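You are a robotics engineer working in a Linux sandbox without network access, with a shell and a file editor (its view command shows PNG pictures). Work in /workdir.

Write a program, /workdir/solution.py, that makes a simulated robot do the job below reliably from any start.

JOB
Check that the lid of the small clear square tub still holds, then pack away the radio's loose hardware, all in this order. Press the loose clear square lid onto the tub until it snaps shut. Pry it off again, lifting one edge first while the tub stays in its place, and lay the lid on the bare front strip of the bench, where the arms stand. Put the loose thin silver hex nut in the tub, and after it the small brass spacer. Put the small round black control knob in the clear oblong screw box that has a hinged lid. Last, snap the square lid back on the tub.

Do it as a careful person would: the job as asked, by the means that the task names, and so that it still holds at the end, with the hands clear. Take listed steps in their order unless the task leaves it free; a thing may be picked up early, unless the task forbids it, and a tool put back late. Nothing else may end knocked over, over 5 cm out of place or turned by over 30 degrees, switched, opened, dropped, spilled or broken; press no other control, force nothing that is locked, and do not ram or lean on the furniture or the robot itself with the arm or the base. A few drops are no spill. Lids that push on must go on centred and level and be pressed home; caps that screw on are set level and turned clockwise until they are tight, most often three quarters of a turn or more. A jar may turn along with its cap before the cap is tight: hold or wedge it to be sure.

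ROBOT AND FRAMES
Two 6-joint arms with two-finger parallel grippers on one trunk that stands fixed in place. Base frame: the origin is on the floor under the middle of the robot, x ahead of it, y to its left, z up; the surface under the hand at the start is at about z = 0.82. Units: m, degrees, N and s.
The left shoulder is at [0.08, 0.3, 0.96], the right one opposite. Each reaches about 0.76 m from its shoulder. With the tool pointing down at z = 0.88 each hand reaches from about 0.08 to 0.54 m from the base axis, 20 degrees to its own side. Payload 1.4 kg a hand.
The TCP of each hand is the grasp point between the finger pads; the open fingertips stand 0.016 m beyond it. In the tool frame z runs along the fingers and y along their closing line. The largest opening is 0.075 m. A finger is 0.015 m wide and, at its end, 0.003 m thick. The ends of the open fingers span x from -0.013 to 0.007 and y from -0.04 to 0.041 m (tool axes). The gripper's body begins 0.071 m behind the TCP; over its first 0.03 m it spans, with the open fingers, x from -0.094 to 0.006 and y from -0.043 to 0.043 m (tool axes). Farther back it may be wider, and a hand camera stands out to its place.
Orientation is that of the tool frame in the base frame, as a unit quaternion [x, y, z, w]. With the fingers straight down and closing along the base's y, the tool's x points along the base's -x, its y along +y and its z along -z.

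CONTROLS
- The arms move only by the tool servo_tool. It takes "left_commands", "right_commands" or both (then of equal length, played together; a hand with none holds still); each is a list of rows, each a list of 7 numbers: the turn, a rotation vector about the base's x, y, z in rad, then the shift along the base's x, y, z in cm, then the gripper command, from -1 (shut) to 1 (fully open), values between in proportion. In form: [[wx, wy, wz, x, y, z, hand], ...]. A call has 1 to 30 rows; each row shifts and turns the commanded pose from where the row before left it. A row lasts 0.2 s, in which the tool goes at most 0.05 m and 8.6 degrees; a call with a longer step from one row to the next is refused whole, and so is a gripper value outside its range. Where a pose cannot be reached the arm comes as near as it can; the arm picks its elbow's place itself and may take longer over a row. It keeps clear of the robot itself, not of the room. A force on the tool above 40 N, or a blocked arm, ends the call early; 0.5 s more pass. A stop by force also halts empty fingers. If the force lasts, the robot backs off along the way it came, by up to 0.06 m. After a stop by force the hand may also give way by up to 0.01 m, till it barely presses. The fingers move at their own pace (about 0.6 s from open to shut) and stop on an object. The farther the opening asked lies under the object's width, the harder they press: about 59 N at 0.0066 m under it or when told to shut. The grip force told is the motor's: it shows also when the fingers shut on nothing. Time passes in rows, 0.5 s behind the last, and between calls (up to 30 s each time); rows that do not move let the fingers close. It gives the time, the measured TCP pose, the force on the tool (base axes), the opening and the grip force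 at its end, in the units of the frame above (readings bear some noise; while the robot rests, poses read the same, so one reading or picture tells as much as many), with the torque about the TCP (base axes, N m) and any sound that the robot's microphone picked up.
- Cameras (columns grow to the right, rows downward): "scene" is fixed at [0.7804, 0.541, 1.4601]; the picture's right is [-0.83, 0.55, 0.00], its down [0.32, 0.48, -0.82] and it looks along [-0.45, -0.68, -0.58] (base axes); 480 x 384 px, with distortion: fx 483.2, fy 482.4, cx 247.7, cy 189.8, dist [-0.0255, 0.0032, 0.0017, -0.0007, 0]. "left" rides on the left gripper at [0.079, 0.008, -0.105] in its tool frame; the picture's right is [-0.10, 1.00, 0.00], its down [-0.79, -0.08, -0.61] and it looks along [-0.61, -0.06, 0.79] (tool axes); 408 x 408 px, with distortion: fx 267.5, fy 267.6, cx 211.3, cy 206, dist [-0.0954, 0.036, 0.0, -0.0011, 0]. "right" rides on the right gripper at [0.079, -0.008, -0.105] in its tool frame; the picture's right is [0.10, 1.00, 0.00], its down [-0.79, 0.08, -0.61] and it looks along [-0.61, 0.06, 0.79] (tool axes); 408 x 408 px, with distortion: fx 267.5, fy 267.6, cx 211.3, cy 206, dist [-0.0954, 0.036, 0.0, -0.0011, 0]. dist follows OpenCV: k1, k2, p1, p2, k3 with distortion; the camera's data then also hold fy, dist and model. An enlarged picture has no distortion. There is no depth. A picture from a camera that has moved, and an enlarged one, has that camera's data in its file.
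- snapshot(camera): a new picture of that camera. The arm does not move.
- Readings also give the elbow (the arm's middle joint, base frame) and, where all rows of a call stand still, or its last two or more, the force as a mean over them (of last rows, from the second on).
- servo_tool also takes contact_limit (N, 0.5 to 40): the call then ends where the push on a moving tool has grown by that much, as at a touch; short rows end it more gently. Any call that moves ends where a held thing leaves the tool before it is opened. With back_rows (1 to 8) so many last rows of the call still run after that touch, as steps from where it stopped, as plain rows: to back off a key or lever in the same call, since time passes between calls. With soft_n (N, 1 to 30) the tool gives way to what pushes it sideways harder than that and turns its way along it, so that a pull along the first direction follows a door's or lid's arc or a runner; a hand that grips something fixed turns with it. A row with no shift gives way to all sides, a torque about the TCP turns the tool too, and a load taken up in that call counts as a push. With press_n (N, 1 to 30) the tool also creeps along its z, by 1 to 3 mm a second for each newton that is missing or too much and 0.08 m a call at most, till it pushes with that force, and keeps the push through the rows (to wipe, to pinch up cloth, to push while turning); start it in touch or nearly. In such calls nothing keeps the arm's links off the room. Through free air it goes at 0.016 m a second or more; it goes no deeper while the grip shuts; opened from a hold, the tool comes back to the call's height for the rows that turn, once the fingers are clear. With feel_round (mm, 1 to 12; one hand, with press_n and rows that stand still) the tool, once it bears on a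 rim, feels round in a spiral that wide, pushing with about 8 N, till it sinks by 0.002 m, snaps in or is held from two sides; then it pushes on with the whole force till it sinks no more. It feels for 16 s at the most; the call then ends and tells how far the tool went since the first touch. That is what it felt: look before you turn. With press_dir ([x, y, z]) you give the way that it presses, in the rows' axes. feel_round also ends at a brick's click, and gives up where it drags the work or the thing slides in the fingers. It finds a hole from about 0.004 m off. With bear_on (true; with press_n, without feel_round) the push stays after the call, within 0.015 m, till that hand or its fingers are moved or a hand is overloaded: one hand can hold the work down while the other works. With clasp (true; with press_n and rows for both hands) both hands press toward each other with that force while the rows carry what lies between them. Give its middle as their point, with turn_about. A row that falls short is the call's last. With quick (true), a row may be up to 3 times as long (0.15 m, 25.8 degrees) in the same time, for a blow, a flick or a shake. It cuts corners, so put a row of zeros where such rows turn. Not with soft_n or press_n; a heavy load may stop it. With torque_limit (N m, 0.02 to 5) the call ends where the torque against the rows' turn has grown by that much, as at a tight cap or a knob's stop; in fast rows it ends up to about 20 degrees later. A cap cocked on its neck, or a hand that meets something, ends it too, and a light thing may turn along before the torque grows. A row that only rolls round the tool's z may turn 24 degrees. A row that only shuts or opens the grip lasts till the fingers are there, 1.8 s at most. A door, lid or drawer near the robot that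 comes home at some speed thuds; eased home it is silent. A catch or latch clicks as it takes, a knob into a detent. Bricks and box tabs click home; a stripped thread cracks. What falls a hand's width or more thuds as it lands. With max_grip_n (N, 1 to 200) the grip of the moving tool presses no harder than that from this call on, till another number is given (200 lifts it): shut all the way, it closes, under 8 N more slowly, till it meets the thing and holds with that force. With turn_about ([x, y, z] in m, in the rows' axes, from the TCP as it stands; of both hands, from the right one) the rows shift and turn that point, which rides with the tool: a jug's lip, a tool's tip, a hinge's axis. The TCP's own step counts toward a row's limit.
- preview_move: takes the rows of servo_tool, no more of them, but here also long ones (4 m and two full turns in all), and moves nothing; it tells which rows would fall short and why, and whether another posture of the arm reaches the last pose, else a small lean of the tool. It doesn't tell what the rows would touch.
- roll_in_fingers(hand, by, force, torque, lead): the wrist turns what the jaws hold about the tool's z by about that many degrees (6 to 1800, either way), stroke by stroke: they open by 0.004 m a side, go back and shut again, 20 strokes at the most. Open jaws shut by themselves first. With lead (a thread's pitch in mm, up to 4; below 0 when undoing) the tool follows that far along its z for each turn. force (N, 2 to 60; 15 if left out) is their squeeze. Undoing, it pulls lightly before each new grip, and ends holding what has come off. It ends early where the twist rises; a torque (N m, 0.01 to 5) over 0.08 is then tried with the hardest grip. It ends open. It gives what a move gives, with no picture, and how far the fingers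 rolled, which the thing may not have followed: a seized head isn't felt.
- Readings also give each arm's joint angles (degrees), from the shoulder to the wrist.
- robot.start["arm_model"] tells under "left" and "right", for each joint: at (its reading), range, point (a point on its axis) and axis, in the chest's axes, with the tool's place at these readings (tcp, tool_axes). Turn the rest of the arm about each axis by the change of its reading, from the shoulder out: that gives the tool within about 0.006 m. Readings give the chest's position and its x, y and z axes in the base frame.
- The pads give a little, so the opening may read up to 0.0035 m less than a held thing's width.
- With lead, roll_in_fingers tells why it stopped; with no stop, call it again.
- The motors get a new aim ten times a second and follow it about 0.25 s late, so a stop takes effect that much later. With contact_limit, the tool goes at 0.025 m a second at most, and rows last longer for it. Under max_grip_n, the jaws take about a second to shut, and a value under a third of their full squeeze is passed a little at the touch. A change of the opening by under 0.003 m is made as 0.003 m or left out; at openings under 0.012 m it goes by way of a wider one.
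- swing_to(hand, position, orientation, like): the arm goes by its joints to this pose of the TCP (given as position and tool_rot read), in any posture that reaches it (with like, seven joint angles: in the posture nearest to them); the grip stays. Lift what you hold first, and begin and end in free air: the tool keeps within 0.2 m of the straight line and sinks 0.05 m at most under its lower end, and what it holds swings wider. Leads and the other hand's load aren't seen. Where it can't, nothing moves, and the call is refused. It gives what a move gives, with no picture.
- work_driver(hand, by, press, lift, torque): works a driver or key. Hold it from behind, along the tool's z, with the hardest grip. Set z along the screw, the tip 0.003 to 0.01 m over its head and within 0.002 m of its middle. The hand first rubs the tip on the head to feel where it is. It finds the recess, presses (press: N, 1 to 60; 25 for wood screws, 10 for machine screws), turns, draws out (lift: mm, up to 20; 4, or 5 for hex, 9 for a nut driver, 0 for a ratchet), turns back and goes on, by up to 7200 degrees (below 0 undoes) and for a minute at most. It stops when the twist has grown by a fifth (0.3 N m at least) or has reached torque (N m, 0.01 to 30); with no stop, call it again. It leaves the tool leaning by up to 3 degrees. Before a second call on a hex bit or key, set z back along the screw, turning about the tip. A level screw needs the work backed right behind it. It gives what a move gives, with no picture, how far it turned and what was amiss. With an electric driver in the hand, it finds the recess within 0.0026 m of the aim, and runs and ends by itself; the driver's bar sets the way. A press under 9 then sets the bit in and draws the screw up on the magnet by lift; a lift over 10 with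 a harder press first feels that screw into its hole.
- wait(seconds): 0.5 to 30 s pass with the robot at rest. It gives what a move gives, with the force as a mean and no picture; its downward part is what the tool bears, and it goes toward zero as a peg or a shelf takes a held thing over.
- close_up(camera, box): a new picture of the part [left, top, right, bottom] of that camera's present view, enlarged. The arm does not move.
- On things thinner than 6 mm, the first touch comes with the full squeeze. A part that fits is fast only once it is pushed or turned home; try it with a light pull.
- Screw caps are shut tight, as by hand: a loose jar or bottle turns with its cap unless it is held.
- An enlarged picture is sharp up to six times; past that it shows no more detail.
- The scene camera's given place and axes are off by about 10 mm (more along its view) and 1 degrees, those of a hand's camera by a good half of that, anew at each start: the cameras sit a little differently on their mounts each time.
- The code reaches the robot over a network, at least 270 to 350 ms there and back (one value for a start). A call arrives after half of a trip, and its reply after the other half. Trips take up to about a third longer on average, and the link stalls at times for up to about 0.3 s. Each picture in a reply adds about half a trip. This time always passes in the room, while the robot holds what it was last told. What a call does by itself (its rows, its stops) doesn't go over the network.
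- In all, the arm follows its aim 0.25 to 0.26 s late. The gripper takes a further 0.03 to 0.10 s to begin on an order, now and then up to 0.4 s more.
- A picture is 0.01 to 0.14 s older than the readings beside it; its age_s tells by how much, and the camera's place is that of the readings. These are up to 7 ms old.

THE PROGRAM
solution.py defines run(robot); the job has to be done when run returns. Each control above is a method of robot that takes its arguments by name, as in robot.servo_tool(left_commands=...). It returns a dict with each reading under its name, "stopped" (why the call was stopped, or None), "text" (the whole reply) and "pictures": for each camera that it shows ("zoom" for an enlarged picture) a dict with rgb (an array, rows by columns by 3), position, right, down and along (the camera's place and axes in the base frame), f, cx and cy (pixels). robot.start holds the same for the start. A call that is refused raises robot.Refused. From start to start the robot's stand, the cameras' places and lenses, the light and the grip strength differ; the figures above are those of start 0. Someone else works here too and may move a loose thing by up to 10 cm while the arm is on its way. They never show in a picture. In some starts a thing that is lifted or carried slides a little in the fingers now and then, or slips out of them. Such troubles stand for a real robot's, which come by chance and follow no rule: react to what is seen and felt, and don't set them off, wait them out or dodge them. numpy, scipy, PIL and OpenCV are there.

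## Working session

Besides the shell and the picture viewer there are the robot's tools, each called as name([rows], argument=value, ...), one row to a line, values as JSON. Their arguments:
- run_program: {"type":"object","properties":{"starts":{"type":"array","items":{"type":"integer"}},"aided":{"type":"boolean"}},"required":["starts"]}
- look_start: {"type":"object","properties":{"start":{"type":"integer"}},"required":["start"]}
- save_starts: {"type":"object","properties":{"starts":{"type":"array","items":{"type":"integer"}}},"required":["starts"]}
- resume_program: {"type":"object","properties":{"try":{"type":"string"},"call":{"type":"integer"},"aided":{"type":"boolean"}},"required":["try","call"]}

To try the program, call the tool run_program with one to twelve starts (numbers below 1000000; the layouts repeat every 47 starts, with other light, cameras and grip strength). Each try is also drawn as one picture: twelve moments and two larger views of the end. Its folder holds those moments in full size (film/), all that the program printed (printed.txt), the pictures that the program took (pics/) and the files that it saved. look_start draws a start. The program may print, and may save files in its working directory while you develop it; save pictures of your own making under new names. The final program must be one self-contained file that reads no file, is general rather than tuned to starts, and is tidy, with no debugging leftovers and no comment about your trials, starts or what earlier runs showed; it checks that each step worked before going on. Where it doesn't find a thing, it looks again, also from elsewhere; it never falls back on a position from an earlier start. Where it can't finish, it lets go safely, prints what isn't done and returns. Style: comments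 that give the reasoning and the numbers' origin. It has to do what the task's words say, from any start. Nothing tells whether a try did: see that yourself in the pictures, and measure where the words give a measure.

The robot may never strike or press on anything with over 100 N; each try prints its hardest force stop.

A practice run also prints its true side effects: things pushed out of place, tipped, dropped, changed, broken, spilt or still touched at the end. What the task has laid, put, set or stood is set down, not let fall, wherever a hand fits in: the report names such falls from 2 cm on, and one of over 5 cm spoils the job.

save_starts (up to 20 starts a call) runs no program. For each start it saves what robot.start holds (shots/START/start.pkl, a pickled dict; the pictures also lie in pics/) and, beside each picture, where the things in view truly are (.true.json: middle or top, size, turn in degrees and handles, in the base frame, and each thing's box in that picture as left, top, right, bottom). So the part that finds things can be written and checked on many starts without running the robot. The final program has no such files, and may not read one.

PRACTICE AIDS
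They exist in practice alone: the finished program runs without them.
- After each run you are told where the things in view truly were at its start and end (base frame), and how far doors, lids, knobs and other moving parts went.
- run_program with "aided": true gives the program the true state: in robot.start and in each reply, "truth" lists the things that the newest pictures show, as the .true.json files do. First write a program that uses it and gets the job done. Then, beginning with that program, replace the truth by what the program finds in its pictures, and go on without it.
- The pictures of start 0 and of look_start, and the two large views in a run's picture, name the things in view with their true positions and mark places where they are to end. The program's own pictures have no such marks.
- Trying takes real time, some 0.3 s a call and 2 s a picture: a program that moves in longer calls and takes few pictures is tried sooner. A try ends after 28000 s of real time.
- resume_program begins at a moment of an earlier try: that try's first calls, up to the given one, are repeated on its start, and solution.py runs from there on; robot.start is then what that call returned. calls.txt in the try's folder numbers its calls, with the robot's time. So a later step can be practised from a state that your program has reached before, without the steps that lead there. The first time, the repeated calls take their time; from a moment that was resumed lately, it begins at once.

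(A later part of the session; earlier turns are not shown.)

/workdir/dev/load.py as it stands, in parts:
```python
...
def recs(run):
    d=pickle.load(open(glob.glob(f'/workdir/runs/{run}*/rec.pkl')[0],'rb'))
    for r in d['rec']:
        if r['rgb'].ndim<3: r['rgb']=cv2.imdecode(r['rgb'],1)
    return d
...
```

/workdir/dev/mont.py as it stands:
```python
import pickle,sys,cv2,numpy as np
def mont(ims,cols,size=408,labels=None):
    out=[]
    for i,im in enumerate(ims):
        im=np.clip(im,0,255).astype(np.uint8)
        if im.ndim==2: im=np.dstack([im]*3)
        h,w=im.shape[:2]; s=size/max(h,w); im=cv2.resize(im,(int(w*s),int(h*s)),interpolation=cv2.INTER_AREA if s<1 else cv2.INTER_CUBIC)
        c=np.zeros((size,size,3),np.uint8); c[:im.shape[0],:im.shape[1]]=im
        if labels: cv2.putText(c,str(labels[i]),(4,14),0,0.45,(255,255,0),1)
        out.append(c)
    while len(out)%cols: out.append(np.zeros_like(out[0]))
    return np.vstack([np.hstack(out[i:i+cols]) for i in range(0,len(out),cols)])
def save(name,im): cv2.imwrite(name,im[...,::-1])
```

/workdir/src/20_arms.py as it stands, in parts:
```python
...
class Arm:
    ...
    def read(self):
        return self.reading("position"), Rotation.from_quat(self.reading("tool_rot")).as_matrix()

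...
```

```bash
cd /workdir; cat src/10_views.py src/35_room.py
```

```text
from itertools import product

import cv2
import numpy as np
from scipy import ndimage
from scipy.optimize import differential_evolution, least_squares
from scipy.spatial.transform import Rotation

BENCH = 0.82                 # height of the bench top; the map is built on this plane
UP = np.array([0.0, 0.0, 1.0])


class Failed(Exception):
    """A step cannot be finished; the message says why."""


def turn(vector):
    return Rotation.from_rotvec(vector).as_matrix()


def turn_between(a, b):
    """The rotation vector, in base axes, that takes orientation a to b."""
    return Rotation.from_matrix(b @ a.T).as_rotvec()


def about(axis, degrees):
    return Rotation.from_euler(axis, degrees, degrees=True).as_matrix()


def tool_axes(yaw=0.0, lean=0.0):
    """Fingers down, then leaning `lean` degrees so that they point towards the heading `yaw`.
    The closing line stays level and across that heading."""
    return about("z", yaw) @ about("y", -lean) @ np.diag([-1.0, 1.0, -1.0])


def heading(vector):
    return np.degrees(np.arctan2(vector[1], vector[0]))


def nearest_angle(angle, wanted, period):
    """The angle equal to `angle` modulo `period` that lies nearest to `wanted`."""
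    return wanted + (angle - wanted + period / 2) % period - period / 2


def blur(image, sigma):
    return cv2.GaussianBlur(image, (0, 0), sigma)


# ------------------------------------------------------------------ pictures

class View:
    """A picture with its camera: axes R (right, down, along as columns) and place t."""

    def __init__(self, picture, pose=None):
        self.rgb = picture["rgb"].astype(np.float32)
        self.gray = self.rgb.mean(axis=2)
        self.K = np.array([[picture["f"], 0, picture["cx"]],
                           [0, picture.get("fy", picture["f"]), picture["cy"]], [0, 0, 1.0]])
        self.dist = np.array(picture.get("dist", np.zeros(5)), float)
        axes = np.c_[picture["right"], picture["down"], picture["along"]]
        self.told = Rotation.from_matrix(axes).as_matrix(), np.array(picture["position"], float)
        self.R, self.t = pose or self.told

    def project(self, points):
        local = (points - self.t) @ self.R
        depth = np.maximum(local[..., 2], 1e-3)
        # The lens model holds only inside the picture; the clip keeps far points outside of it.
        x, y = np.clip(local[..., 0] / depth, -2, 2), np.clip(local[..., 1] / depth, -2, 2)
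        k1, k2, p1, p2, _ = self.dist
        r2 = x * x + y * y
        radial = 1 + k1 * r2 + k2 * r2 * r2
        u = x * radial + 2 * p1 * x * y + p2 * (r2 + 2 * x * x)
        v = y * radial + 2 * p2 * x * y + p1 * (r2 + 2 * y * y)
        return np.stack([u * self.K[0, 0] + self.K[0, 2], v * self.K[1, 1] + self.K[1, 2]], -1)

    def sample(self, image, points):
        """Values of an image of this view at a 2-D array of points in space; 0 outside."""
        uv = self.project(points).astype(np.float32)
        return cv2.remap(image, uv[..., 0], uv[..., 1], cv2.INTER_LINEAR)

    def ground(self, z=BENCH):
        """Where the middle of the view meets the plane z. For a hand camera, whose lower half
        the gripper fills, the middle of the upper half."""
        ray = self.R @ np.linalg.solve(self.K, [self.gray.shape[1] / 2, self.gray.shape[0] * 0.35, 1])
        return self.t + ray * (z - self.t[2]) / min(ray[2], -0.2)


def level_grid(centre, half, step):
    """Points of a level square patch about `centre`: columns run along x, rows along y."""
    ticks = np.arange(-half, half + step / 2, step)
    x, y = np.meshgrid(ticks, ticks)
    return np.stack([x, y, np.zeros_like(x)], -1) + centre


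def meet_bench(R, t, rays):
    """Where camera rays meet the bench; R and t may be one pose or one for each ray."""
    world = np.einsum("...ij,...j->...i", R, rays)
    return t[..., :2] + world[:, :2] * (BENCH - t[..., 2:]) / world[:, 2:]


class Speckle:
    """The bench's speckle in one view, as SIFT features of its top-down projection."""
    STEP = 0.0005            # about the hand cameras' pixel on the bench

    def __init__(self, view):
        self.view = view
        grid = level_grid(view.ground(), 0.16, self.STEP)
        top = view.sample(view.gray, grid)
        # Equalise the contrast, and leave out the dark gripper and what lies outside the picture.
        lit = (top > 0.45 * np.percentile(top[top > 0], 80)).astype(np.uint8)
        detail = (top - blur(top, 5)) / (blur(top, 5) + 10)
        detail /= np.sqrt(blur(detail ** 2, 8)) + 0.01
        points, self.words = cv2.SIFT_create(3000, contrastThreshold=0.02).detectAndCompute(
            np.clip(128 + 40 * detail, 0, 255).astype(np.uint8), cv2.erode(lit, np.ones((15, 15))))
        pixels = np.array([p.pt for p in points]).reshape(-1, 2)
        self.rays = (grid[0, 0] + np.c_[pixels * self.STEP, np.zeros(len(pixels))] - view.t) @ view.R

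    def places(self):
        return meet_bench(self.view.R, self.view.t, self.rays)

    def match(self, other):
        """Index pairs of the features that both views show and that lie in one plane."""
        none = np.zeros((0, 2), int)
        if min(len(self.rays), len(other.rays)) < 20:
            return none
        here, there = self.places(), other.places()
        pairs = np.array([(a.queryIdx, a.trainIdx)
                          for a, b in cv2.BFMatcher().knnMatch(self.words, other.words, k=2)
                          if a.distance < 0.8 * b.distance], int).reshape(-1, 2)
        # 6 degrees of reading error at 0.3 m, in both views: more than that is a false match.
        pairs = pairs[np.linalg.norm(here[pairs[:, 0]] - there[pairs[:, 1]], axis=1) < 0.06]
        if len(pairs) < 20:
            return none
        _, fits = cv2.findHomography(here[pairs[:, 0]] * 1e3, there[pairs[:, 1]] * 1e3, cv2.RANSAC, 0.6)
        return pairs[fits.ravel() > 0] if fits is not None and fits.sum() >= 20 else none


class BenchMap:
    """Speckle features of the bench in a few views whose poses agree with each other.

    The joint readings are off by millimetres and degrees. Any later picture that shows some of the
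    same speckle gives its camera's true pose over the bench to a few tenths of a millimetre."""

    def __init__(self):
        self.frames = []
        self.shared = None                           # places on the bench that two views have shown

    def build(self, views):
        """Adjust the views' poses until each speckle lies at one place, seen from all of them."""
        frames = [Speckle(view) for view in views]
        links = [(i, j, a.match(b)[::4]) for i, a in enumerate(frames) for j, b in enumerate(frames[:i])
                 if np.linalg.norm(a.view.ground() - b.view.ground()) < 0.25]
        links = [link for link in links if len(link[2])]
        if not links:
            raise Failed("the hand cameras show no bench texture to measure against")
        first = np.concatenate([np.full(len(m), i) for i, _, m in links])
        second = np.concatenate([np.full(len(m), j) for _, j, m in links])
        rays1 = np.concatenate([frames[i].rays[m[:, 0]] for i, _, m in links])
        rays2 = np.concatenate([frames[j].rays[m[:, 1]] for _, j, m in links])
        R0, t0 = np.array([v.R for v in views]), np.array([v.t for v in views])

        def poses(x):
            x = x.reshape(-1, 6)
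            return turn(x[:, :3]) @ R0, t0 + x[:, 3:]

        def misfit(x):
            R, t = poses(x)
            apart = meet_bench(R[first], t[first], rays1) - meet_bench(R[second], t[second], rays2)
            # As an angle (1 mrad is a quarter pixel), so that a smaller map is no better fit.
            apart /= (t[first, 2:] + t[second, 2:]) / 2 - BENCH
            return np.r_[apart.ravel() / 0.001, (x.reshape(-1, 6) / np.repeat([0.1, 0.01], 3)).ravel()]

        x = least_squares(misfit, np.zeros(6 * len(views)), x_scale="jac").x
        x = least_squares(misfit, x, x_scale="jac", loss="soft_l1", f_scale=2).x
        for view, R, t in zip(views, *poses(x)):
            view.R, view.t = R, t
        self.frames = [frames[i] for i in sorted({*first, *second})]
        self.shared = np.concatenate([frames[i].places()[m[:, 0]] for i, _, m in links])

    def rescale(self, factor, about_point):
        for frame in self.frames:
            frame.view.t = about_point + (frame.view.t - about_point) * factor

    def locate(self, view):
        """Correct the view's pose by the speckle that it shows. Tells whether that worked."""
        if not self.frames:
            return False
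        new = Speckle(view)
        rays, places = [], []
        for frame in sorted(self.frames, key=lambda f: np.linalg.norm(f.view.ground() - view.ground()))[:3]:
            pairs = new.match(frame)
            rays.append(new.rays[pairs[:, 0]])
            places.append(frame.places()[pairs[:, 1]])
        rays, places = np.concatenate(rays), np.concatenate(places)
        # A small or narrow patch of speckle leaves the camera's tilt open.
        if len(rays) < 40 or np.sqrt(np.linalg.eigvalsh(np.cov(places.T))[0]) < 0.008:
            return False
        x = least_squares(lambda x: (meet_bench(turn(x[:3]) @ view.R, view.t + x[3:], rays) - places).ravel(),
                          np.zeros(6), x_scale="jac", loss="soft_l1", f_scale=0.0003).x
        view.R, view.t = turn(x[:3]) @ view.R, view.t + x[3:]
        return True


# ------------------------------------------------------------------ room to move

def hand_points(gap):
    """Points on the gripper's surface, in tool axes, as measured in pictures of it."""
    points = []
    # A finger is a wedge that widens by 43 degrees towards -x and thickens by 18 degrees.
    for back in np.arange(0, 0.081, 0.004):
        points += product(np.linspace(-min(TIP_HALF + 0.93 * back, 0.08), TIP_HALF, 3),
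                          np.outer([-1, 1], gap / 2 + np.array([0, 0.002 + 0.3 * back])).ravel(), [TIP - back])
    wide = max(0.045, gap / 2 + 0.033)               # the open fingers' carriages stand out of the body
    points += product(np.linspace(-0.094, 0.006, 6), np.linspace(-wide, wide, 7), (-0.064, -0.087))
    points += product((0.072, 0.1), (-0.022, 0, 0.022), (-0.101, -0.129))                   # the camera
    points += [(-0.044 + 0.03 * np.cos(a), 0.03 * np.sin(a), z)                             # the wrist
               for a, z in product(np.arange(0, 6, 0.5), (-0.11, -0.15, -0.19))]
    return np.array(points)


def pinch(point, R):
    """The TCP at which the fingertips reach down to `point` and take what lies there between them.
    A leaning hand has one corner of its tips lowest, and grips near that corner."""
    lowest = min((R @ [side * TIP_HALF, 0, TIP])[2] for side in (-1, 1))
    middle = R @ [np.clip(-R[2, 0] * 0.008, -0.004, 0.004), 0, TIP]
    return point - [middle[0], middle[1], lowest]


def open_ground(view):
    """1 where a view shows bench or mat: the largest patch that is not dark, green or glaring."""
    red, green, blue = np.log(blur(view.rgb, 1) + 5).transpose(2, 0, 1)
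    light, green = (red + green + blue) / 3, green - (red + blue) / 2
    light -= np.percentile(light, 70)
    ground = (light > -0.65) & (blur(light, 2) < 0.3) & (green < np.median(green) + 0.08)
    ground = cv2.morphologyEx(ground.astype(np.uint8), cv2.MORPH_OPEN, np.ones((5, 5)))
    _, labels, stats, _ = cv2.connectedComponentsWithStats(ground, connectivity=4)
    return np.float32(labels == 1 + np.argmax(stats[1:, cv2.CC_STAT_AREA]))


class Clutter:
    """The radio and the other dark things on the bench. Space is free where any view sees through
    it to open ground; the rest counts as filled, up to the radio's height."""
    CELL, HEIGHT = 0.003, 0.048
    CORNER = np.array([0.3, -0.45, BENCH])           # the arms' own plinth lies nearer than this

    def __init__(self, views, loose):
        cells = np.stack(np.meshgrid(np.arange(200), np.arange(300), np.arange(32), indexing="ij"), -1)
        points = self.CORNER + cells * self.CELL
        filled = points[..., 2] < BENCH + self.HEIGHT + 1e-6
        for view in views:
            filled &= view.sample(open_ground(view), points.reshape(200, -1, 3)).reshape(filled.shape) < 0.5
        for thing in loose:                          # these may move, so they are kept track of apart
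            filled &= thing.distance(points) > 0.012
        filled = np.logical_or.accumulate(filled[..., ::-1], axis=2)[..., ::-1]
        self.field = (ndimage.distance_transform_edt(~filled) - ndimage.distance_transform_edt(filled)) * self.CELL

    def distance(self, points):
        cells = np.moveaxis((points - self.CORNER) / self.CELL, -1, 0)
        return ndimage.map_coordinates(self.field, cells, order=1, mode="nearest")


def plan_drop(arm, knob, box, clutter):
    """The joint angles that hold the knob (a point in tool axes) lowest over the box's floor, with
    the hand clear of all else, and the fall that is left then. None if there are none.

    The box stands at the very end of the arm's reach, behind the radio, so this is searched for
    among all postures."""
    hand, axes = hand_points(0.027), box.seen.axes()
    far = np.sign(axes[0, 1])                        # its lid stands open along the far side
    (long, wide, high), thin = box.size / 2, 0.001
    walls = [([side * long, 0, high], [thin, wide, high]) for side in (-1, 1)]
    walls += [([0, side * wide, high], [long, thin, high]) for side in (-1, 1)]
    walls += [([0, far * (wide + 0.01), 0.056], [long, 0.006, 0.03])]
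    pan = np.radians(heading(box.foot - arm.chain.points[0])) * np.sign(arm.chain.axes[0, 2])
    error = arm.error(np.r_[pan, np.radians([80, 30, 15, 90, 0])])

    def judge(postures):
        p, R = arm.chain.many(postures.T)
        p, R = p + error[:3], turn(error[3:]) @ R
        points, middle = hand @ R.transpose(0, 2, 1) + p[:, None], p + R @ knob
        inside = box.size[:2] / 2 - 0.0105 - np.abs((middle - box.foot) @ axes)[:, :2]    # wall and knob
        local = (points - box.foot) @ axes
        gaps = [box_distance(local, *wall, np.eye(3)).min(axis=1) for wall in walls]
        gaps += [clutter.distance(points).min(axis=1), points[..., 2].min(axis=1) - BENCH - 0.002]
        # With the closing line steeper than 35 degrees, the knob could stay on the lower finger.
        short = np.c_[0.004 - np.transpose(gaps), 0.006 - inside, (np.abs(R[:, 2, 1]) - 0.57) * 0.1]
        fall = middle[:, 2] - BENCH - 0.011
        # More room than the least is worth a third of its width in fall.
        spare = np.minimum(inside.min(axis=1), 0.015) + np.minimum(np.min(gaps, axis=0), 0.008)
        return np.maximum(fall, 0.006) - spare / 3, np.maximum(short, 0).sum(axis=1), fall

    # Nearer to straight than 26 degrees, the elbow no longer changes the reach.
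    bounds = np.c_[np.r_[pan - 0.3, np.radians([45, 26, -40, 40])], np.r_[pan + 0.3, np.radians([105, 90, 70, 140])]]
    rolls = np.linspace(arm.chain.low[5] + 0.1, arm.chain.high[5] - 0.1, 4)
    found = [differential_evolution(lambda q: np.dot([1, 8, 0], judge(q)), [*bounds, roll], vectorized=True,
                                    updating="deferred", popsize=10, maxiter=150, polish=False, seed=0, tol=0.002)
             for roll in zip(rolls, rolls[1:])]
    q = min(found, key=lambda result: result.fun).x
    _, short, fall = judge(q[:, None])
    p, R, _ = arm.chain.forward(q)
    return (p + error[:3], turn(error[3:]) @ R, fall[0]) if short[0] < 0.002 else None
```

```bash
cd /workdir; cat src/30_things.py src/31_parts.py; cat dev/log.py dev/load.py dev/see.py dev/drop.py
```

```text
# ------------------------------------------------------------------ things in pictures

class Seen:
    """Where a thing was seen: its middle, its heading in degrees, and how clear the sight was."""

    def __init__(self, centre, yaw=0.0, score=0.0):
        self.centre, self.yaw, self.score = np.array(centre, float), yaw, score
        self.rise = np.zeros(3)

    def axes(self):
        return about("z", self.yaw)


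def top_down(view, centre, half, step):
    """The view laid onto a level patch, as log brightness (so contrasts are ratios), and its grid."""
    grid = level_grid(np.asarray(centre, float), half, step)
    return np.log(view.sample(view.gray, grid) + 5), grid


class Outline:
    """A rounded rectangle that shows as a bright line (a clear rim) or as a bright face (the lid)."""

    def __init__(self, size, line):
        self.size, self.line = np.array(size), line
        self.straight = self.size - 0.014            # the corners are rounded by 5 to 7 mm

    def answer(self, profile, step):
        """How much each place along axis 0, which runs outwards, looks like this outline."""
        reach = round((0.0015 if self.line else 0.001) / step)
        inner, outer = np.roll(profile, reach, 0), np.roll(profile, -reach, 0)
        return profile - np.maximum(inner, outer) if self.line else inner - outer

    def search(self, view, centre, half):
        """The best place in a level patch. The score, up to 1, is that of its two weakest sides."""
        step = 0.0005
        top, grid = top_down(view, centre, half + self.size.max() / 2, step)
        top, middle, best = blur(top, 0.8), (len(top) - 1) / 2, Seen(centre, 0, -1)
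        for yaw in range(0, 90 if self.size[0] == self.size[1] else 180, 2):
            warp = cv2.getRotationMatrix2D((middle, middle), yaw, 1)
            turned, sides = cv2.warpAffine(top, warp, top.shape), []
            for axis, image in enumerate([turned.T, turned]):
                for sign in (1, -1):
                    # Clipped at a contrast of 10 %, so that a glint counts for no more than an edge.
                    edge = np.clip(self.answer(cv2.blur(image[::sign], (7, 1)), step) / 0.1, -1, 1)
                    edge = cv2.blur(edge, (round(self.straight[1 - axis] / step), 1))
                    edge = np.roll(cv2.dilate(edge, np.ones((3, 1))), -round(self.size[axis] / 2 / step), 0)[::sign]
                    sides.append(edge if axis else edge.T)
            pairs = [sides[i] + sides[j] for i in range(4) for j in range(i)]
            score = np.min(pairs, axis=0) / 2
            _, peak, _, place = cv2.minMaxLoc(score)
            if peak > best.score:
                pixel = cv2.invertAffineTransform(warp) @ [*place, 1]
                best = Seen(grid[0, 0] + np.r_[pixel * step, 0], yaw, peak)
        return best

    def measure(self, view, centre, axes, window):
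        """Points on the outline, near where it is expected, for five pieces of each side.
        Each is (place along the side, side's normal, distance out, contrast) in the thing's plane."""
        step, found = 0.00005, []
        across = np.arange(-window - 0.0015, window + 0.0015, step)
        for normal in np.array([[1, 0], [0, 1], [-1, 0], [0, -1]]):
            along = np.array([-normal[1], normal[0]])
            out, length = abs(normal) @ self.size / 2, abs(along) @ self.straight
            run = np.linspace(-length / 2, length / 2, 200)
            flat = (out + across)[:, None, None] * normal + run[None, :, None] * along
            strip = np.log(view.sample(view.gray, centre + flat @ axes[:, :2].T) + 5)
            profiles = cv2.GaussianBlur(strip.reshape(len(across), 5, -1).mean(axis=2), (1, 0), 0, sigmaY=5)
            if self.line:
                answers = self.answer(profiles, step)
            else:
                answers = np.roll(profiles, 10, 0) - np.roll(profiles, -10, 0)
            answers = answers[30:-30]
            for place, peak, contrast in zip(run.reshape(5, -1).mean(axis=1), answers.argmax(axis=0), answers.max(axis=0)):
                if contrast > 0.04 and 0 < peak < len(answers) - 1:
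                    found.append([place, *normal, across[30 + peak], contrast])
        return np.array(found).reshape(-1, 5)

    def fit(self, view, centre, axes, level=True):
        """Fit the outline in space; its known size gives its distance. Returns its middle, its axes
        and the contrasts of those of the 20 pieces that bear the fit out."""
        for window in (0.003, 0.002, 0.0012):
            found = self.measure(view, centre, axes, window)
            if len(found) < 8:
                return centre, axes, np.zeros(0)
            place, normal, out = found[:, 0], found[:, 1:3], found[:, 3]
            points = normal * self.size / 2 + place[:, None] * normal[:, ::-1] * [-1, 1]
            # A point that stands above the plane shows farther from the camera's foot.
            eye = (view.t - centre) @ axes
            lift = np.sum((points - eye[:2]) * normal, axis=1) / eye[2]
            A = np.c_[normal, lift, lift * points[:, 1], -lift * points[:, 0], -place]
            stay = np.r_[0.01, 0.01, 0.03, np.full(2, 1.0 if level else 0.001), 0.001]
            x = least_squares(lambda x: np.r_[A @ x - out, x * stay], np.zeros(6),
                              x_scale="jac", loss="cauchy", f_scale=0.0003).x
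            centre, axes = centre + axes @ x[:3], axes @ turn(x[3:] * [not level, not level, 1])
        return centre, axes, found[np.abs(A @ x - out) < 0.0004, 4]

    def find(self, view, centre, half):
        """Search and fit. The place is put on the searched plane; `rise` tells how far above that
        plane the outline lies by its size."""
        rough = self.search(view, centre, half)
        middle, axes, pieces = self.fit(view, rough.centre, rough.axes())
        ray = middle - view.t
        seen = Seen(view.t + ray * (centre[2] - view.t[2]) / ray[2], heading(axes[:, 0]),
                    np.sqrt(max(rough.score, 0) * len(pieces) / 20))
        seen.rise = middle - seen.centre
        return seen


TUB_HEIGHT, LID_HEIGHT, BOX_HEIGHT = 0.024, 0.0045, 0.026
TUB_RIM = Outline((0.0589, 0.0589), line=True)       # the middle of the 1 mm wall
LID_FACE = Outline((0.0618, 0.0618), line=False)     # the milky top; the skirt is 63 mm wide
BOX_RIM = Outline((0.080, 0.056), line=True)
LID_SKIRT = Outline((0.0618, 0.0618), line=True)     # the skirt's lower edge, 4 mm under the face


def fit_tilted_lid(view, centre, axes, pivot):
    """The middle and axes of the lid's face, if it is near this pose but may have slid, and tilted
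    about the axis `pivot`; else None.

    Seen aslant, the lid has several parallel edges, and a fit may catch the wrong one. The right
    fit also has the skirt's line where that belongs."""
    best, most = None, 23                            # of 40 pieces; the fingers hide some
    for slide, tilt in sorted(product(range(-6, 7, 2), range(-15, 16, 3)), key=np.linalg.norm):
        middle, face, pieces = LID_FACE.fit(view, centre + UP * slide / 1e3, turn(pivot * np.radians(tilt)) @ axes,
                                            level=False)
        support = len(pieces) + len(LID_SKIRT.measure(view, middle - face[:, 2] * 0.004, face, 0.0008))
        if support > most + 1:
            best, most = (middle, face), support
        if most >= 33:
            break
    return best


def find_nut(view, centre, half):
    """The nut shows as a bright ring, 13.6 mm across, brighter than what lies in and around it."""
    step = 0.0003
    top, grid = top_down(view, centre, half + 0.01, step)
    top, sectors = blur(top, 1.2), []
    for angle in np.radians(np.arange(0, 360, 15)):
        inner, ring, outer = (np.roll(top, np.round(-radius / step * np.array([np.sin(angle), np.cos(angle)]))
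                                      .astype(int), (0, 1)) for radius in (0.005, 0.0068, 0.009))
        sectors.append(np.clip((ring - np.maximum(inner, outer)) / 0.1, -1, 1))
    _, score, _, place = cv2.minMaxLoc(blur(np.mean(sectors, axis=0), 1))
    centre = grid[place[1], place[0]]
    # Along a circle through its six corners, the brightness rises and falls six times.
    angles = np.radians(np.arange(360))
    circles = np.array([0.0072, 0.0075, 0.0078])[:, None, None] * np.c_[np.cos(angles), np.sin(angles), 0 * angles]
    corner = np.angle(view.sample(view.gray, centre + circles).mean(axis=0) @ np.exp(6j * angles)) / 6
    return Seen(centre, np.degrees(corner), score)


def blobs(mask, grid, areas):
    """The convex outlines (x, y in m) of a mask's patches that have an area in the given range."""
    step = grid[0, 1, 0] - grid[0, 0, 0]
    contours, _ = cv2.findContours(mask.astype(np.uint8), cv2.RETR_EXTERNAL, cv2.CHAIN_APPROX_SIMPLE)
    return [(grid[0, 0, :2] + cv2.convexHull(contour)[:, 0] * step).astype(np.float32)
            for contour in contours if areas[0] < cv2.contourArea(contour) * step ** 2 < areas[1]]


def overlap(a, b):
    """The share of two convex outlines' joint area that both cover."""
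    both = cv2.intersectConvexConvex(np.float32(a * 1e3), np.float32(b * 1e3))[0] * 1e-6
    return both / (cv2.contourArea(a) + cv2.contourArea(b) - both)


def cylinder_outline(view, centre, axis, length, radius):
    """The outline that a cylinder has in a view, laid onto the level plane through its middle."""
    across = np.linalg.svd(np.array([axis]))[2][1:]
    angles = np.radians(np.arange(0, 360, 20))
    ring = radius * np.c_[np.cos(angles), np.sin(angles)] @ across
    rays = centre - view.t + np.r_[ring + axis * length / 2, ring - axis * length / 2]
    return cv2.convexHull(np.float32((view.t + rays * (centre[2] - view.t[2]) / rays[:, 2:])[:, :2]))[:, 0]


def best_cylinder(view, outlines, height, length, radius, upright):
    """The outline that is most like a cylinder's; its score is the overlap."""
    best = Seen(np.zeros(3))
    for outline in outlines:
        middle, sides, yaw = cv2.minAreaRect(outline * 1e3)
        centre = np.array([middle[0] / 1e3, middle[1] / 1e3, height])
        for yaw in [0] if upright else (yaw + 90 * (sides[1] > sides[0]) + np.arange(-12, 13, 3)):
            axis = UP if upright else about("z", yaw)[:, 0]
            score = overlap(outline, cylinder_outline(view, centre, axis, length, radius))
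            if score > best.score:
                best = Seen(centre, yaw, score)
    return best


def find_spacer(view, centre, half):
    """The spacer is a rod, 20 by 6 mm, far yellower than the bench in any light."""
    grid = level_grid(centre, half + 0.012, 0.0003)
    red, green, blue = np.log(blur(view.sample(view.rgb, grid), 1) + 5).transpose(2, 0, 1)
    yellow = (red + green) / 2 - blue
    yellow -= np.median(yellow[blue > np.log(6)]) if blue.max() > np.log(6) else 0
    return best_cylinder(view, blobs(yellow > 0.3, grid, (6e-5, 4e-4)), centre[2], 0.02, 0.003, upright=False)


def find_knob(view, centre, half):
    """The knob is a drum, 17 mm wide and 14 mm high, under half as bright as the bench about it."""
    top, grid = top_down(view, centre, half + 0.03, 0.0005)
    around = cv2.medianBlur(np.uint8(top * 40), 121) / 40
    return best_cylinder(view, blobs(blur(top, 1) < around - 0.55, grid, (1.8e-4, 1.2e-3)),
                         centre[2], 0.014, 0.0085, upright=True)


def box_distance(points, centre, half, axes):
    """How far points lie outside a box; below 0 inside."""
    out = np.abs((points - centre) @ axes) - half
    return np.linalg.norm(np.maximum(out, 0), axis=-1) + np.minimum(out.max(axis=-1), 0)


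class Thing:
    """A thing of the job: its size, how it is found and gripped, and where it was last seen."""

    def __init__(self, name, size, level, finder, sure, grips=()):
        self.name, self.size = name, np.array(size)
        self.level = BENCH + level                   # the height at which the finder sees it
        self.finder, self.sure = finder, sure        # `sure` is a score that clutter does not reach
        self.grips = grips                           # (heading of the hand against its own, width)
        self.seen = None

    @property
    def foot(self):
        return np.r_[self.seen.centre[:2], BENCH]

    def spot(self, view, centre=None, half=0.13):
        """What looks most like it in a view, about `centre` or in all of it."""
        centre = view.ground(self.level) if centre is None else centre
        return self.finder(view, np.r_[centre[:2], self.level], half)

    def accept(self, seen):
        if seen.score >= self.sure:
            self.seen = seen
        return seen.score >= self.sure

    def distance(self, points):
        return box_distance(points, self.foot + UP * self.size[2] / 2, self.size / 2, self.seen.axes())

    def holds(self, point):
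        """Whether a point lies within its walls, seen from above."""
        return self.distance(np.r_[point[:2], BENCH + self.size[2] / 2]) < -0.002


# ================= dev harness
import pickle, time, traceback, os
np.set_printoptions(precision=1, suppress=True, linewidth=200)
REC=[]; TRUTH={}; T0=time.time(); LINK=[None]
NAMES={'tub':'clear nut tub','shut tub':'clear tub lid','lid':'clear tub lid','nut':'thin hex nut','spacer':'brass spacer','knob':'spare control knob','screw box':'clear screw box'}
def now(): l=LINK[0]; return f"#{l.count} {l.readings['time_s']:.0f}s"
def rec(tag,view,**k):
    REC.append(dict(tag=f"{LINK[0].count}{tag}",rgb=view.rgb.astype(np.uint8),K=view.K,dist=view.dist,R=view.R.copy(),t=view.t.copy(),told=view.told,truth=dict(TRUTH),**k))
def tr(name):
    t=TRUTH.get(NAMES[name]); return f"[true {np.array(t['centre'])*1e3} y{t.get('yaw')} t{t.get('tilt')} z{t.get('foot_top_z')}]" if t else ''
_call=Link.call
def call(s,name,**k):
    r=_call(s,name,**k); s.count=getattr(s,'count',0)+1
    for t in r.get('truth') or []: TRUTH[t['name']]=t
    if r.get('heard'): print('  ',now(),'HEARD',r['heard'])
    if r.get('stopped'): print('  ',now(),'STOPPED',r['stopped'])
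    for line in r.get('text','').split('\n'):
        if any(w in line.lower() for w in ('short','reach','slid','left the')): print('   text:',line[:200])
    return r
Link.call=call; Link.count=0
def wrap(cls,name,before=None,after=None):
    f=getattr(cls,name) if cls else globals()[name]
    def g(*a,**k):
        if before: before(*a,**k)
        r=f(*a,**k)
        if after: after(r,*a,**k)
        return r
    g.__name__=name
    if cls: setattr(cls,name,g)
    else: globals()[name]=g
def rel(a,p,R):
    m=-a.miss(p,R); return f"{m[:3]*1e3} {np.degrees(m[3:])}"
def pose(a):
    p,R=a.pose(); return f"{a.name[0]} {p*1e3} h{heading(np.cross(R[:,1],UP)):.0f} l{np.degrees(np.arccos(-R[2,2])):.0f} tip{(p[2]+min((R@[s*TIP_HALF,0,TIP])[2] for s in(-1,1))-BENCH)*1e3:.1f}"
def a_look(v,a): rec('look'+a.name[0],v); (not v.located) and print('  ',now(),'NOT LOCATED',pose(a))
wrap(Arm,'look',after=a_look)
wrap(None,'zoom',after=lambda v,link,cam,*a:rec('zoom'+cam[0],v))
wrap(Arm,'snapshot')
wrap(Thing,'accept',after=lambda ok,t,s:print('  ',now(),'see',t.name,'ok' if ok else 'NO',f"{s.score:.2f} {s.centre*1e3} y{s.yaw:.1f} rise{s.rise[2]*1e3:.1f}",tr(t.name)))
wrap(Arm,'settle',after=lambda ok,a,p,R,**k:print('  ',now(),'settle',a.name[0],bool(ok),rel(a,p,R)))
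wrap(Arm,'grip',after=lambda r,a,o,**k:o<.07 and print('  ',now(),f'grip {o*1e3:.0f} gap {a.gap()*1e3:.1f}',pose(a),'F',a.reading('wrist_force')))
def peek(*names):
    if TRUTH and JOB[0].scene: JOB[0].scene_view(JOB[0].tub.foot,.08); return ' '.join(tr(n) for n in names)
    return ''
wrap(Job,'travel',after=lambda r,j,a,p,R,**k:print('  ',now(),'at',pose(a),'miss',rel(a,p,R)))
wrap(Job,'choose_grip',after=lambda r,j,t,*a:print('  ',now(),'grip plan',t.name,r[0].name,r[1:]))
wrap(Job,'find',before=lambda j,t:print('  ',now(),'FIND',t.name))
wrap(Job,'measure_lid',before=lambda j,a,v:setattr(a,'_l',a.load),after=lambda r,j,a,v:print('  ',now(),'lid in hand moved',(a.load.foot-a._l.foot)*1e3,np.degrees(turn_between(a._l.axes,a.load.axes)),'est',(a.pose()[0]+a.pose()[1]@a.load.foot)*1e3,tr('lid')))
wrap(BenchMap,'rescale',before=lambda b,f,p:print('   rescale %.4f'%f,len(b.frames)))
wrap(None,'plan_drop',after=lambda r,a,k,*x:print('  ',now(),'drop plan',a.name,k*1e3,r and ('fall %.0f'%(r[2]*1e3),(r[0]+r[1]@k)*1e3,np.degrees(a.posture(*r[:2])) if a.posture(*r[:2]) is not None else None)))
def b_release(j,a,o):
    if a.load and TRUTH and PEEK:
        p,R=a.pose(); c=p+R@(a.load.foot+a.load.axes[:,2]*a.load.thing.size[2]/2); j.scene_view(c,.08); print('  ',now(),'release',a.load.thing.name,'est',c*1e3,tr(a.load.thing.name))
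wrap(Job,'release',before=b_release)
class _P(pickle.Pickler):
    def persistent_id(s,o):
        if o is s.robot: return 'robot'
        if isinstance(o,dict) and 'pictures' in o: return 'readings'
        n=getattr(o,'__name__',None)
        if callable(o) and n and globals().get(n) is o and getattr(o,'__module__','')==Link.__module__: return 'c:'+n
class _U(pickle.Unpickler):
    def persistent_load(s,k): return s.robot if k=='robot' else s.robot.start if k=='readings' else globals()[k[2:]]
View.__getstate__=lambda s:{k:(np.zeros(v.shape,np.uint8) if k=='gray' else v) for k,v in s.__dict__.items() if k!='rgb'}
JOB=[None]; PEEK=True; RESUME=None; STOP=99
def run(robot):
    first=0
    if RESUME:
        u=_U(open(RESUME,'rb')); u.robot=robot; job,first=u.load(); TRUTH.update({t['name']:t for t in robot.start.get('truth') or []})
    else: job=Job(Link(robot))
    LINK[0]=job.link; JOB[0]=job; left=[]
    try:
        steps=job.steps()
        for i in range(first,min(STOP,len(steps))):
            print(now(),'=== STEP',i,steps[i][0],'real %.0f'%(time.time()-T0))
            if i:
                with open(f's{i}.ck','wb') as f: p=_P(f,4); p.robot=robot; p.dump((job,i))
            if not job.attempt(*steps[i]): left=steps[i:]; break
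            if i==0: print('   front',job.front)
        job.come_to_rest()
        print(now(),'NOT DONE' if left else 'ALL DONE','real %.0f'%(time.time()-T0))
    except Exception: print(traceback.format_exc())
    finally:
        for r in REC: r['rgb']=cv2.imencode('.png',r['rgb'])[1]
        pickle.dump(dict(rec=REC,fr=FR),open('rec.pkl','wb'))
MOVES=False; FR=[]
def b_play(m,**k):
    for a in m: a._w=getattr(a,'_w0',np.zeros(6))
def a_play(r,m,**k):
    if any(a.wound.any() or a._w.any() for a in m):
        print('  ',now(),'push',' | '.join(f"{pose(a)} F{a.reading('wrist_force')} T{a.reading('wrist_torque')*10} g{a.gap()*1e3:.1f}" for a in m), peek('tub','lid') if PEEK and not any(a.wound.any() for a in m) else '')
    for a in m: a._w0=a.wound.copy()
wrap(None,'play',before=b_play,after=a_play)
def b_move(a,p,R,**k): a._m=(a.pose()[0],LINK[0].count)
def a_move(r,a,p,R,**k):
    m=-a.miss(p,R)[:3]*1e3; n=LINK[0].count-a._m[1]
    if MOVES or (n>1 or np.abs(m).max()>5) and not k.get('touching'): print('  ',now(),'move',a.name[0],n,(p-a._m[0])*1e3,'miss',m,'slack',np.array2string(np.degrees(a.slack),precision=2),'F',a.reading('wrist_force'))
wrap(Arm,'move',before=b_move,after=a_move)
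wrap(Arm,'learn_friction',before=lambda a,ahead,moved:FR.append(dict(arm=a.name,q=a.joints(),ahead=ahead,moved=moved,slack=a.slack.copy(),leads=a.leads.copy(),n=LINK[0].count)))
import sys,pickle,glob
sys.path.insert(0,'/workdir/dev')
from mont import *
for f in sorted(glob.glob('/workdir/src/[0-4]*.py')): exec(compile(open(f).read(),f,'exec'))
np.set_printoptions(precision=2, suppress=True, linewidth=170)
def V(r):
    v=View.__new__(View); v.rgb=r['rgb'].astype(np.float32); v.gray=v.rgb.mean(2); v.K=r['K']; v.dist=r['dist']; v.R=r['R'].copy(); v.t=r['t'].copy(); v.told=r['told']; return v
def recs(run):
    d=pickle.load(open(glob.glob(f'/workdir/runs/{run}*/rec.pkl')[0],'rb'))
    for r in d['rec']:
        if r['rgb'].ndim<3: r['rgb']=cv2.imdecode(r['rgb'],1)
    return d
import json
def true_things(s):
    T={}
    for c in('scene','left','right'):
        d=json.load(open(f'/workdir/shots/{s}/pics/000_{c}.true.json'))
        for t in d['things']: T[t['name']]=t
    off=np.array(T['clear nut tub']['centre'])-[.42,-.04,.832]
    for k,c in (('clear tub lid',[.35,.08,.822]),('thin hex nut',[.445,-.22,.821])): T.setdefault(k,dict(centre=list(off+c)))
    return T
exec(open('/workdir/dev/load.py').read())
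import re
R=recs(sys.argv[1])['rec']; lo,hi=int(sys.argv[2]),int(sys.argv[3]); cols=int(sys.argv[4]) if len(sys.argv)>4 else 5
R=[r for r in R if lo<=int(re.match(r'\d+',r['tag'])[0])<=hi and (len(sys.argv)<6 or sys.argv[5] in r['tag'])]
save('/workdir/m0.png',mont([r['rgb'] for r in R],cols,min(1500//cols,480),[r['tag'] for r in R])); print(len(R))
exec(open('/workdir/dev/load.py').read())
import time
class FA:
    def __init__(s,n,d): s.chain=Kinematics(d['model'][n],np.array([0,0,.96])); s.error=lambda q:np.zeros(6)
ims=[]
for s,dx in ((0,0),(12,0),(16,0),(24,0),(24,.05)):
    d=recs(f'011_start{s}'); T=true_things(s); off=d['off']
    views=[V(r) for r in d['rec'] if r['tag']=='survey']
    B=BenchMap(); B.frames=[Speckle(v) for v in views]
    sb=[V(r) for r in d['rec'] if r['tag']=='scene_bench'][0]; B.locate(sb)
    sc=[V(r) for r in d['rec'] if r['tag'] in('scene','scene_radio')]
    for v in sc: v.R,v.t=sb.R,sb.t
    for v in views+sc: v.t=v.t+[dx,0,0]
    box=Thing('box',(.081,.057,.026),BOX_HEIGHT,BOX_RIM.find,.5); t0=time.time(); box.seen=box.spot(sc[1],off+[.7+dx,0,0],.12)
    print(s,'box',box.seen.score,(box.foot-off-[.723+dx,-.014,.82])*1e3,box.seen.yaw,box.seen.rise*1e3,time.time()-t0)
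    t0=time.time(); C=Clutter(views+sc,[]); print('carve',time.time()-t0); ims.append((C.field<0).sum(2)*15)
    for n in ('left','right'):
        a=FA(n,d); t0=time.time(); r=plan_drop(a,np.array([0,0,.012]),box,C)
        if r: p,R,f=r; print('  ',n,'fall %.0f'%(f*1e3),np.degrees(a.chain.inverse(p,R)).round(),'tilt %.0f slope %.0f'%(np.degrees(np.arccos(-R[2,2])),np.degrees(np.arcsin(R[2,1]))),(p+R[:,2]*.012-box.foot)@box.seen.axes()*1e3,'t %.1f'%(time.time()-t0))
        else: print('  ',n,None)
save('m0.png',mont(ims,4,400))
```

```bash
cd /workdir; cat > dev/fric2.py <<'E'
exec(open('/workdir/dev/load.py').read())
for run in ('027_start24','027_start3'):
    FR=recs(run)['fr']
    for arm in ('left','right'):
        F=[f for f in FR if f['arm']==arm]; out=[]
        for j in range(6):
            rev=[];same=[];samelong=[]
            for a,b in zip(F,F[1:]):
                d=np.degrees
                sa,sb=np.sign(a['ahead'][j]),np.sign(b['ahead'][j])
                if sa*d(a['moved'][j])>.5 and sb*d(b['moved'][j])>.5 and abs(d(b['q'][j]-b['moved'][j]-a['q'][j]))<.1:
                    ds=d(b['slack'][j]-a['slack'][j])*sb; short=np.abs(d(b['moved'])).max()<15
                    (rev if sa!=sb else same if short else samelong).append(ds/2 if sa!=sb else ds)
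            q=lambda x:np.percentile(x,[15,50,85]) if x else 0
            print(run,arm,j,'band',len(rev),q(rev),'same',len(same),q(same),'long',len(samelong),q(samelong))
E
python3 dev/fric2.py; grep -n "STEP\|Trouble\|HEARD\|STOPPED" runs/027_start3/printed.txt | cut -c1-200
```

```text
027_start24 left 0 band 8 [0.05 0.14 0.24] same 3 [0.1  0.1  0.17] long 7 [-0.04  0.15  0.39]
027_start24 left 1 band 28 [0.2  0.59 0.83] same 15 [-0.41 -0.06  0.07] long 5 [-0.52 -0.27  0.59]
027_start24 left 2 band 25 [0.31 0.55 0.73] same 19 [-0.25  0.14  0.62] long 9 [-0.44  0.25  0.58]
027_start24 left 3 band 14 [0.11 0.31 0.48] same 28 [-0.46 -0.03  0.43] long 9 [-0.71 -0.47  0.5 ]
027_start24 left 4 band 23 [0.18 0.32 0.62] same 2 [-0.19  0.01  0.22] long 2 [-0.14 -0.08 -0.01]
027_start24 left 5 band 19 [-0.01  0.27  0.36] same 5 [-0.26  0.07  0.38] long 6 [-0.13  0.17  0.31]
027_start24 right 0 band 6 [0.12 0.21 0.34] same 5 [-0.19 -0.07  0.13] long 6 [-0.15  0.03  0.6 ]
027_start24 right 1 band 14 [0.38 0.53 0.88] same 3 [-0.27  0.07  0.13] long 3 [-0.23 -0.01  0.06]
027_start24 right 2 band 15 [0.15 0.28 0.65] same 5 [-0.16  0.2   0.32] long 4 [-0.32 -0.1   0.54]
027_start24 right 3 band 13 [0.03 0.2  0.35] same 9 [-0.3   0.08  0.22] long 6 [-0.66 -0.19  0.61]
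027_start24 right 4 band 6 [0.19 0.23 0.41] same 2 [-0.22 -0.07  0.07] long 2 [-0.19 -0.08  0.03]
027_start24 right 5 band 6 [0.2  0.24 0.34] same 5 [-0.12  0.1   0.24] long 7 [-0.22 -0.01  0.42]
027_start3 left 0 band 23 [0.18 0.26 0.33] same 9 [-0.17 -0.05  0.08] long 9 [0.1  1.17 1.39]
027_start3 left 1 band 24 [0.29 0.52 0.72] same 23 [-0.23 -0.01  0.22] long 11 [-0.17  0.18  1.3 ]
027_start3 left 2 band 38 [0.13 0.38 1.  ] same 29 [-0.45 -0.06  0.42] long 8 [-0.16  0.54  1.02]
027_start3 left 3 band 39 [0.09 0.32 0.68] same 28 [-0.62 -0.01  0.32] long 11 [-0.83  0.14  1.85]
027_start3 left 4 band 33 [0.2  0.3  0.45] same 10 [-0.29 -0.15  0.07] long 5 [1.34 2.47 2.84]
027_start3 left 5 band 25 [0.05 0.18 0.32] same 13 [-0.33  0.06  0.3 ] long 9 [-0.12  0.15  0.62]
027_start3 right 0 band 11 [0.14 0.2  0.23] same 4 [0.03 0.09 0.16] long 7 [-0.15  0.25  0.37]
027_start3 right 1 band 24 [0.44 0.59 0.86] same 8 [-0.45 -0.16  0.1 ] long 4 [0.01 0.45 0.63]
027_start3 right 2 band 18 [0.06 0.23 0.51] same 16 [-0.35 -0.09  0.36] long 3 [-0.21  0.44  0.98]
027_start3 right 3 band 16 [0.09 0.26 0.41] same 13 [-0.46 -0.26  0.72] long 5 [-0.21  0.03  0.99]
027_start3 right 4 band 15 [0.19 0.35 0.54] same 4 [-0.19 -0.12  0.1 ] long 1 [0.54 0.54 0.54]
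027_start3 right 5 band 14 [0.1  0.24 0.44] same 3 [-0.06  0.07  0.1 ] long 6 [-0.24 -0.02  0.4 ]
1:#0 0s === STEP 0 look over the bench real 0
14:#42 61s === STEP 1 snap the lid on the tub real 176
23:Trouble while trying to snap the lid on the tub: the lid sits askew in the fingers.
56:   #127 216s HEARD snap
62:#135 224s === STEP 2 pry the lid off and lay it on the front strip real 453
80:   #161 273s HEARD pop
92:Trouble while trying to pry the lid off and lay it on the front strip: the left arm cannot reach [ 0.4 -0.2  0.9].
106:#210 342s === STEP 3 put the nut in the tub real 665
127:#242 387s === STEP 4 put the spacer in the tub real 738
136:Trouble while trying to put the spacer in the tub: something keeps the fingers from the spacer.
152:Trouble while trying to put the spacer in the tub: row 1 steps farther than a row can; nothing moved.
178:#344 541s === STEP 5 put the knob in the screw box real 979
192:Trouble while trying to put the knob in the screw box: the left arm cannot reach [0.7 0.  1. ].
209:Trouble while trying to put the knob in the screw box: the left arm cannot reach [0.7 0.  1. ].
227:Trouble while trying to put the knob in the screw box: the left arm cannot reach [0.7 0.  1. ].
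244:Trouble while trying to put the knob in the screw box: the left arm cannot reach [0.7 0.  1. ].
```

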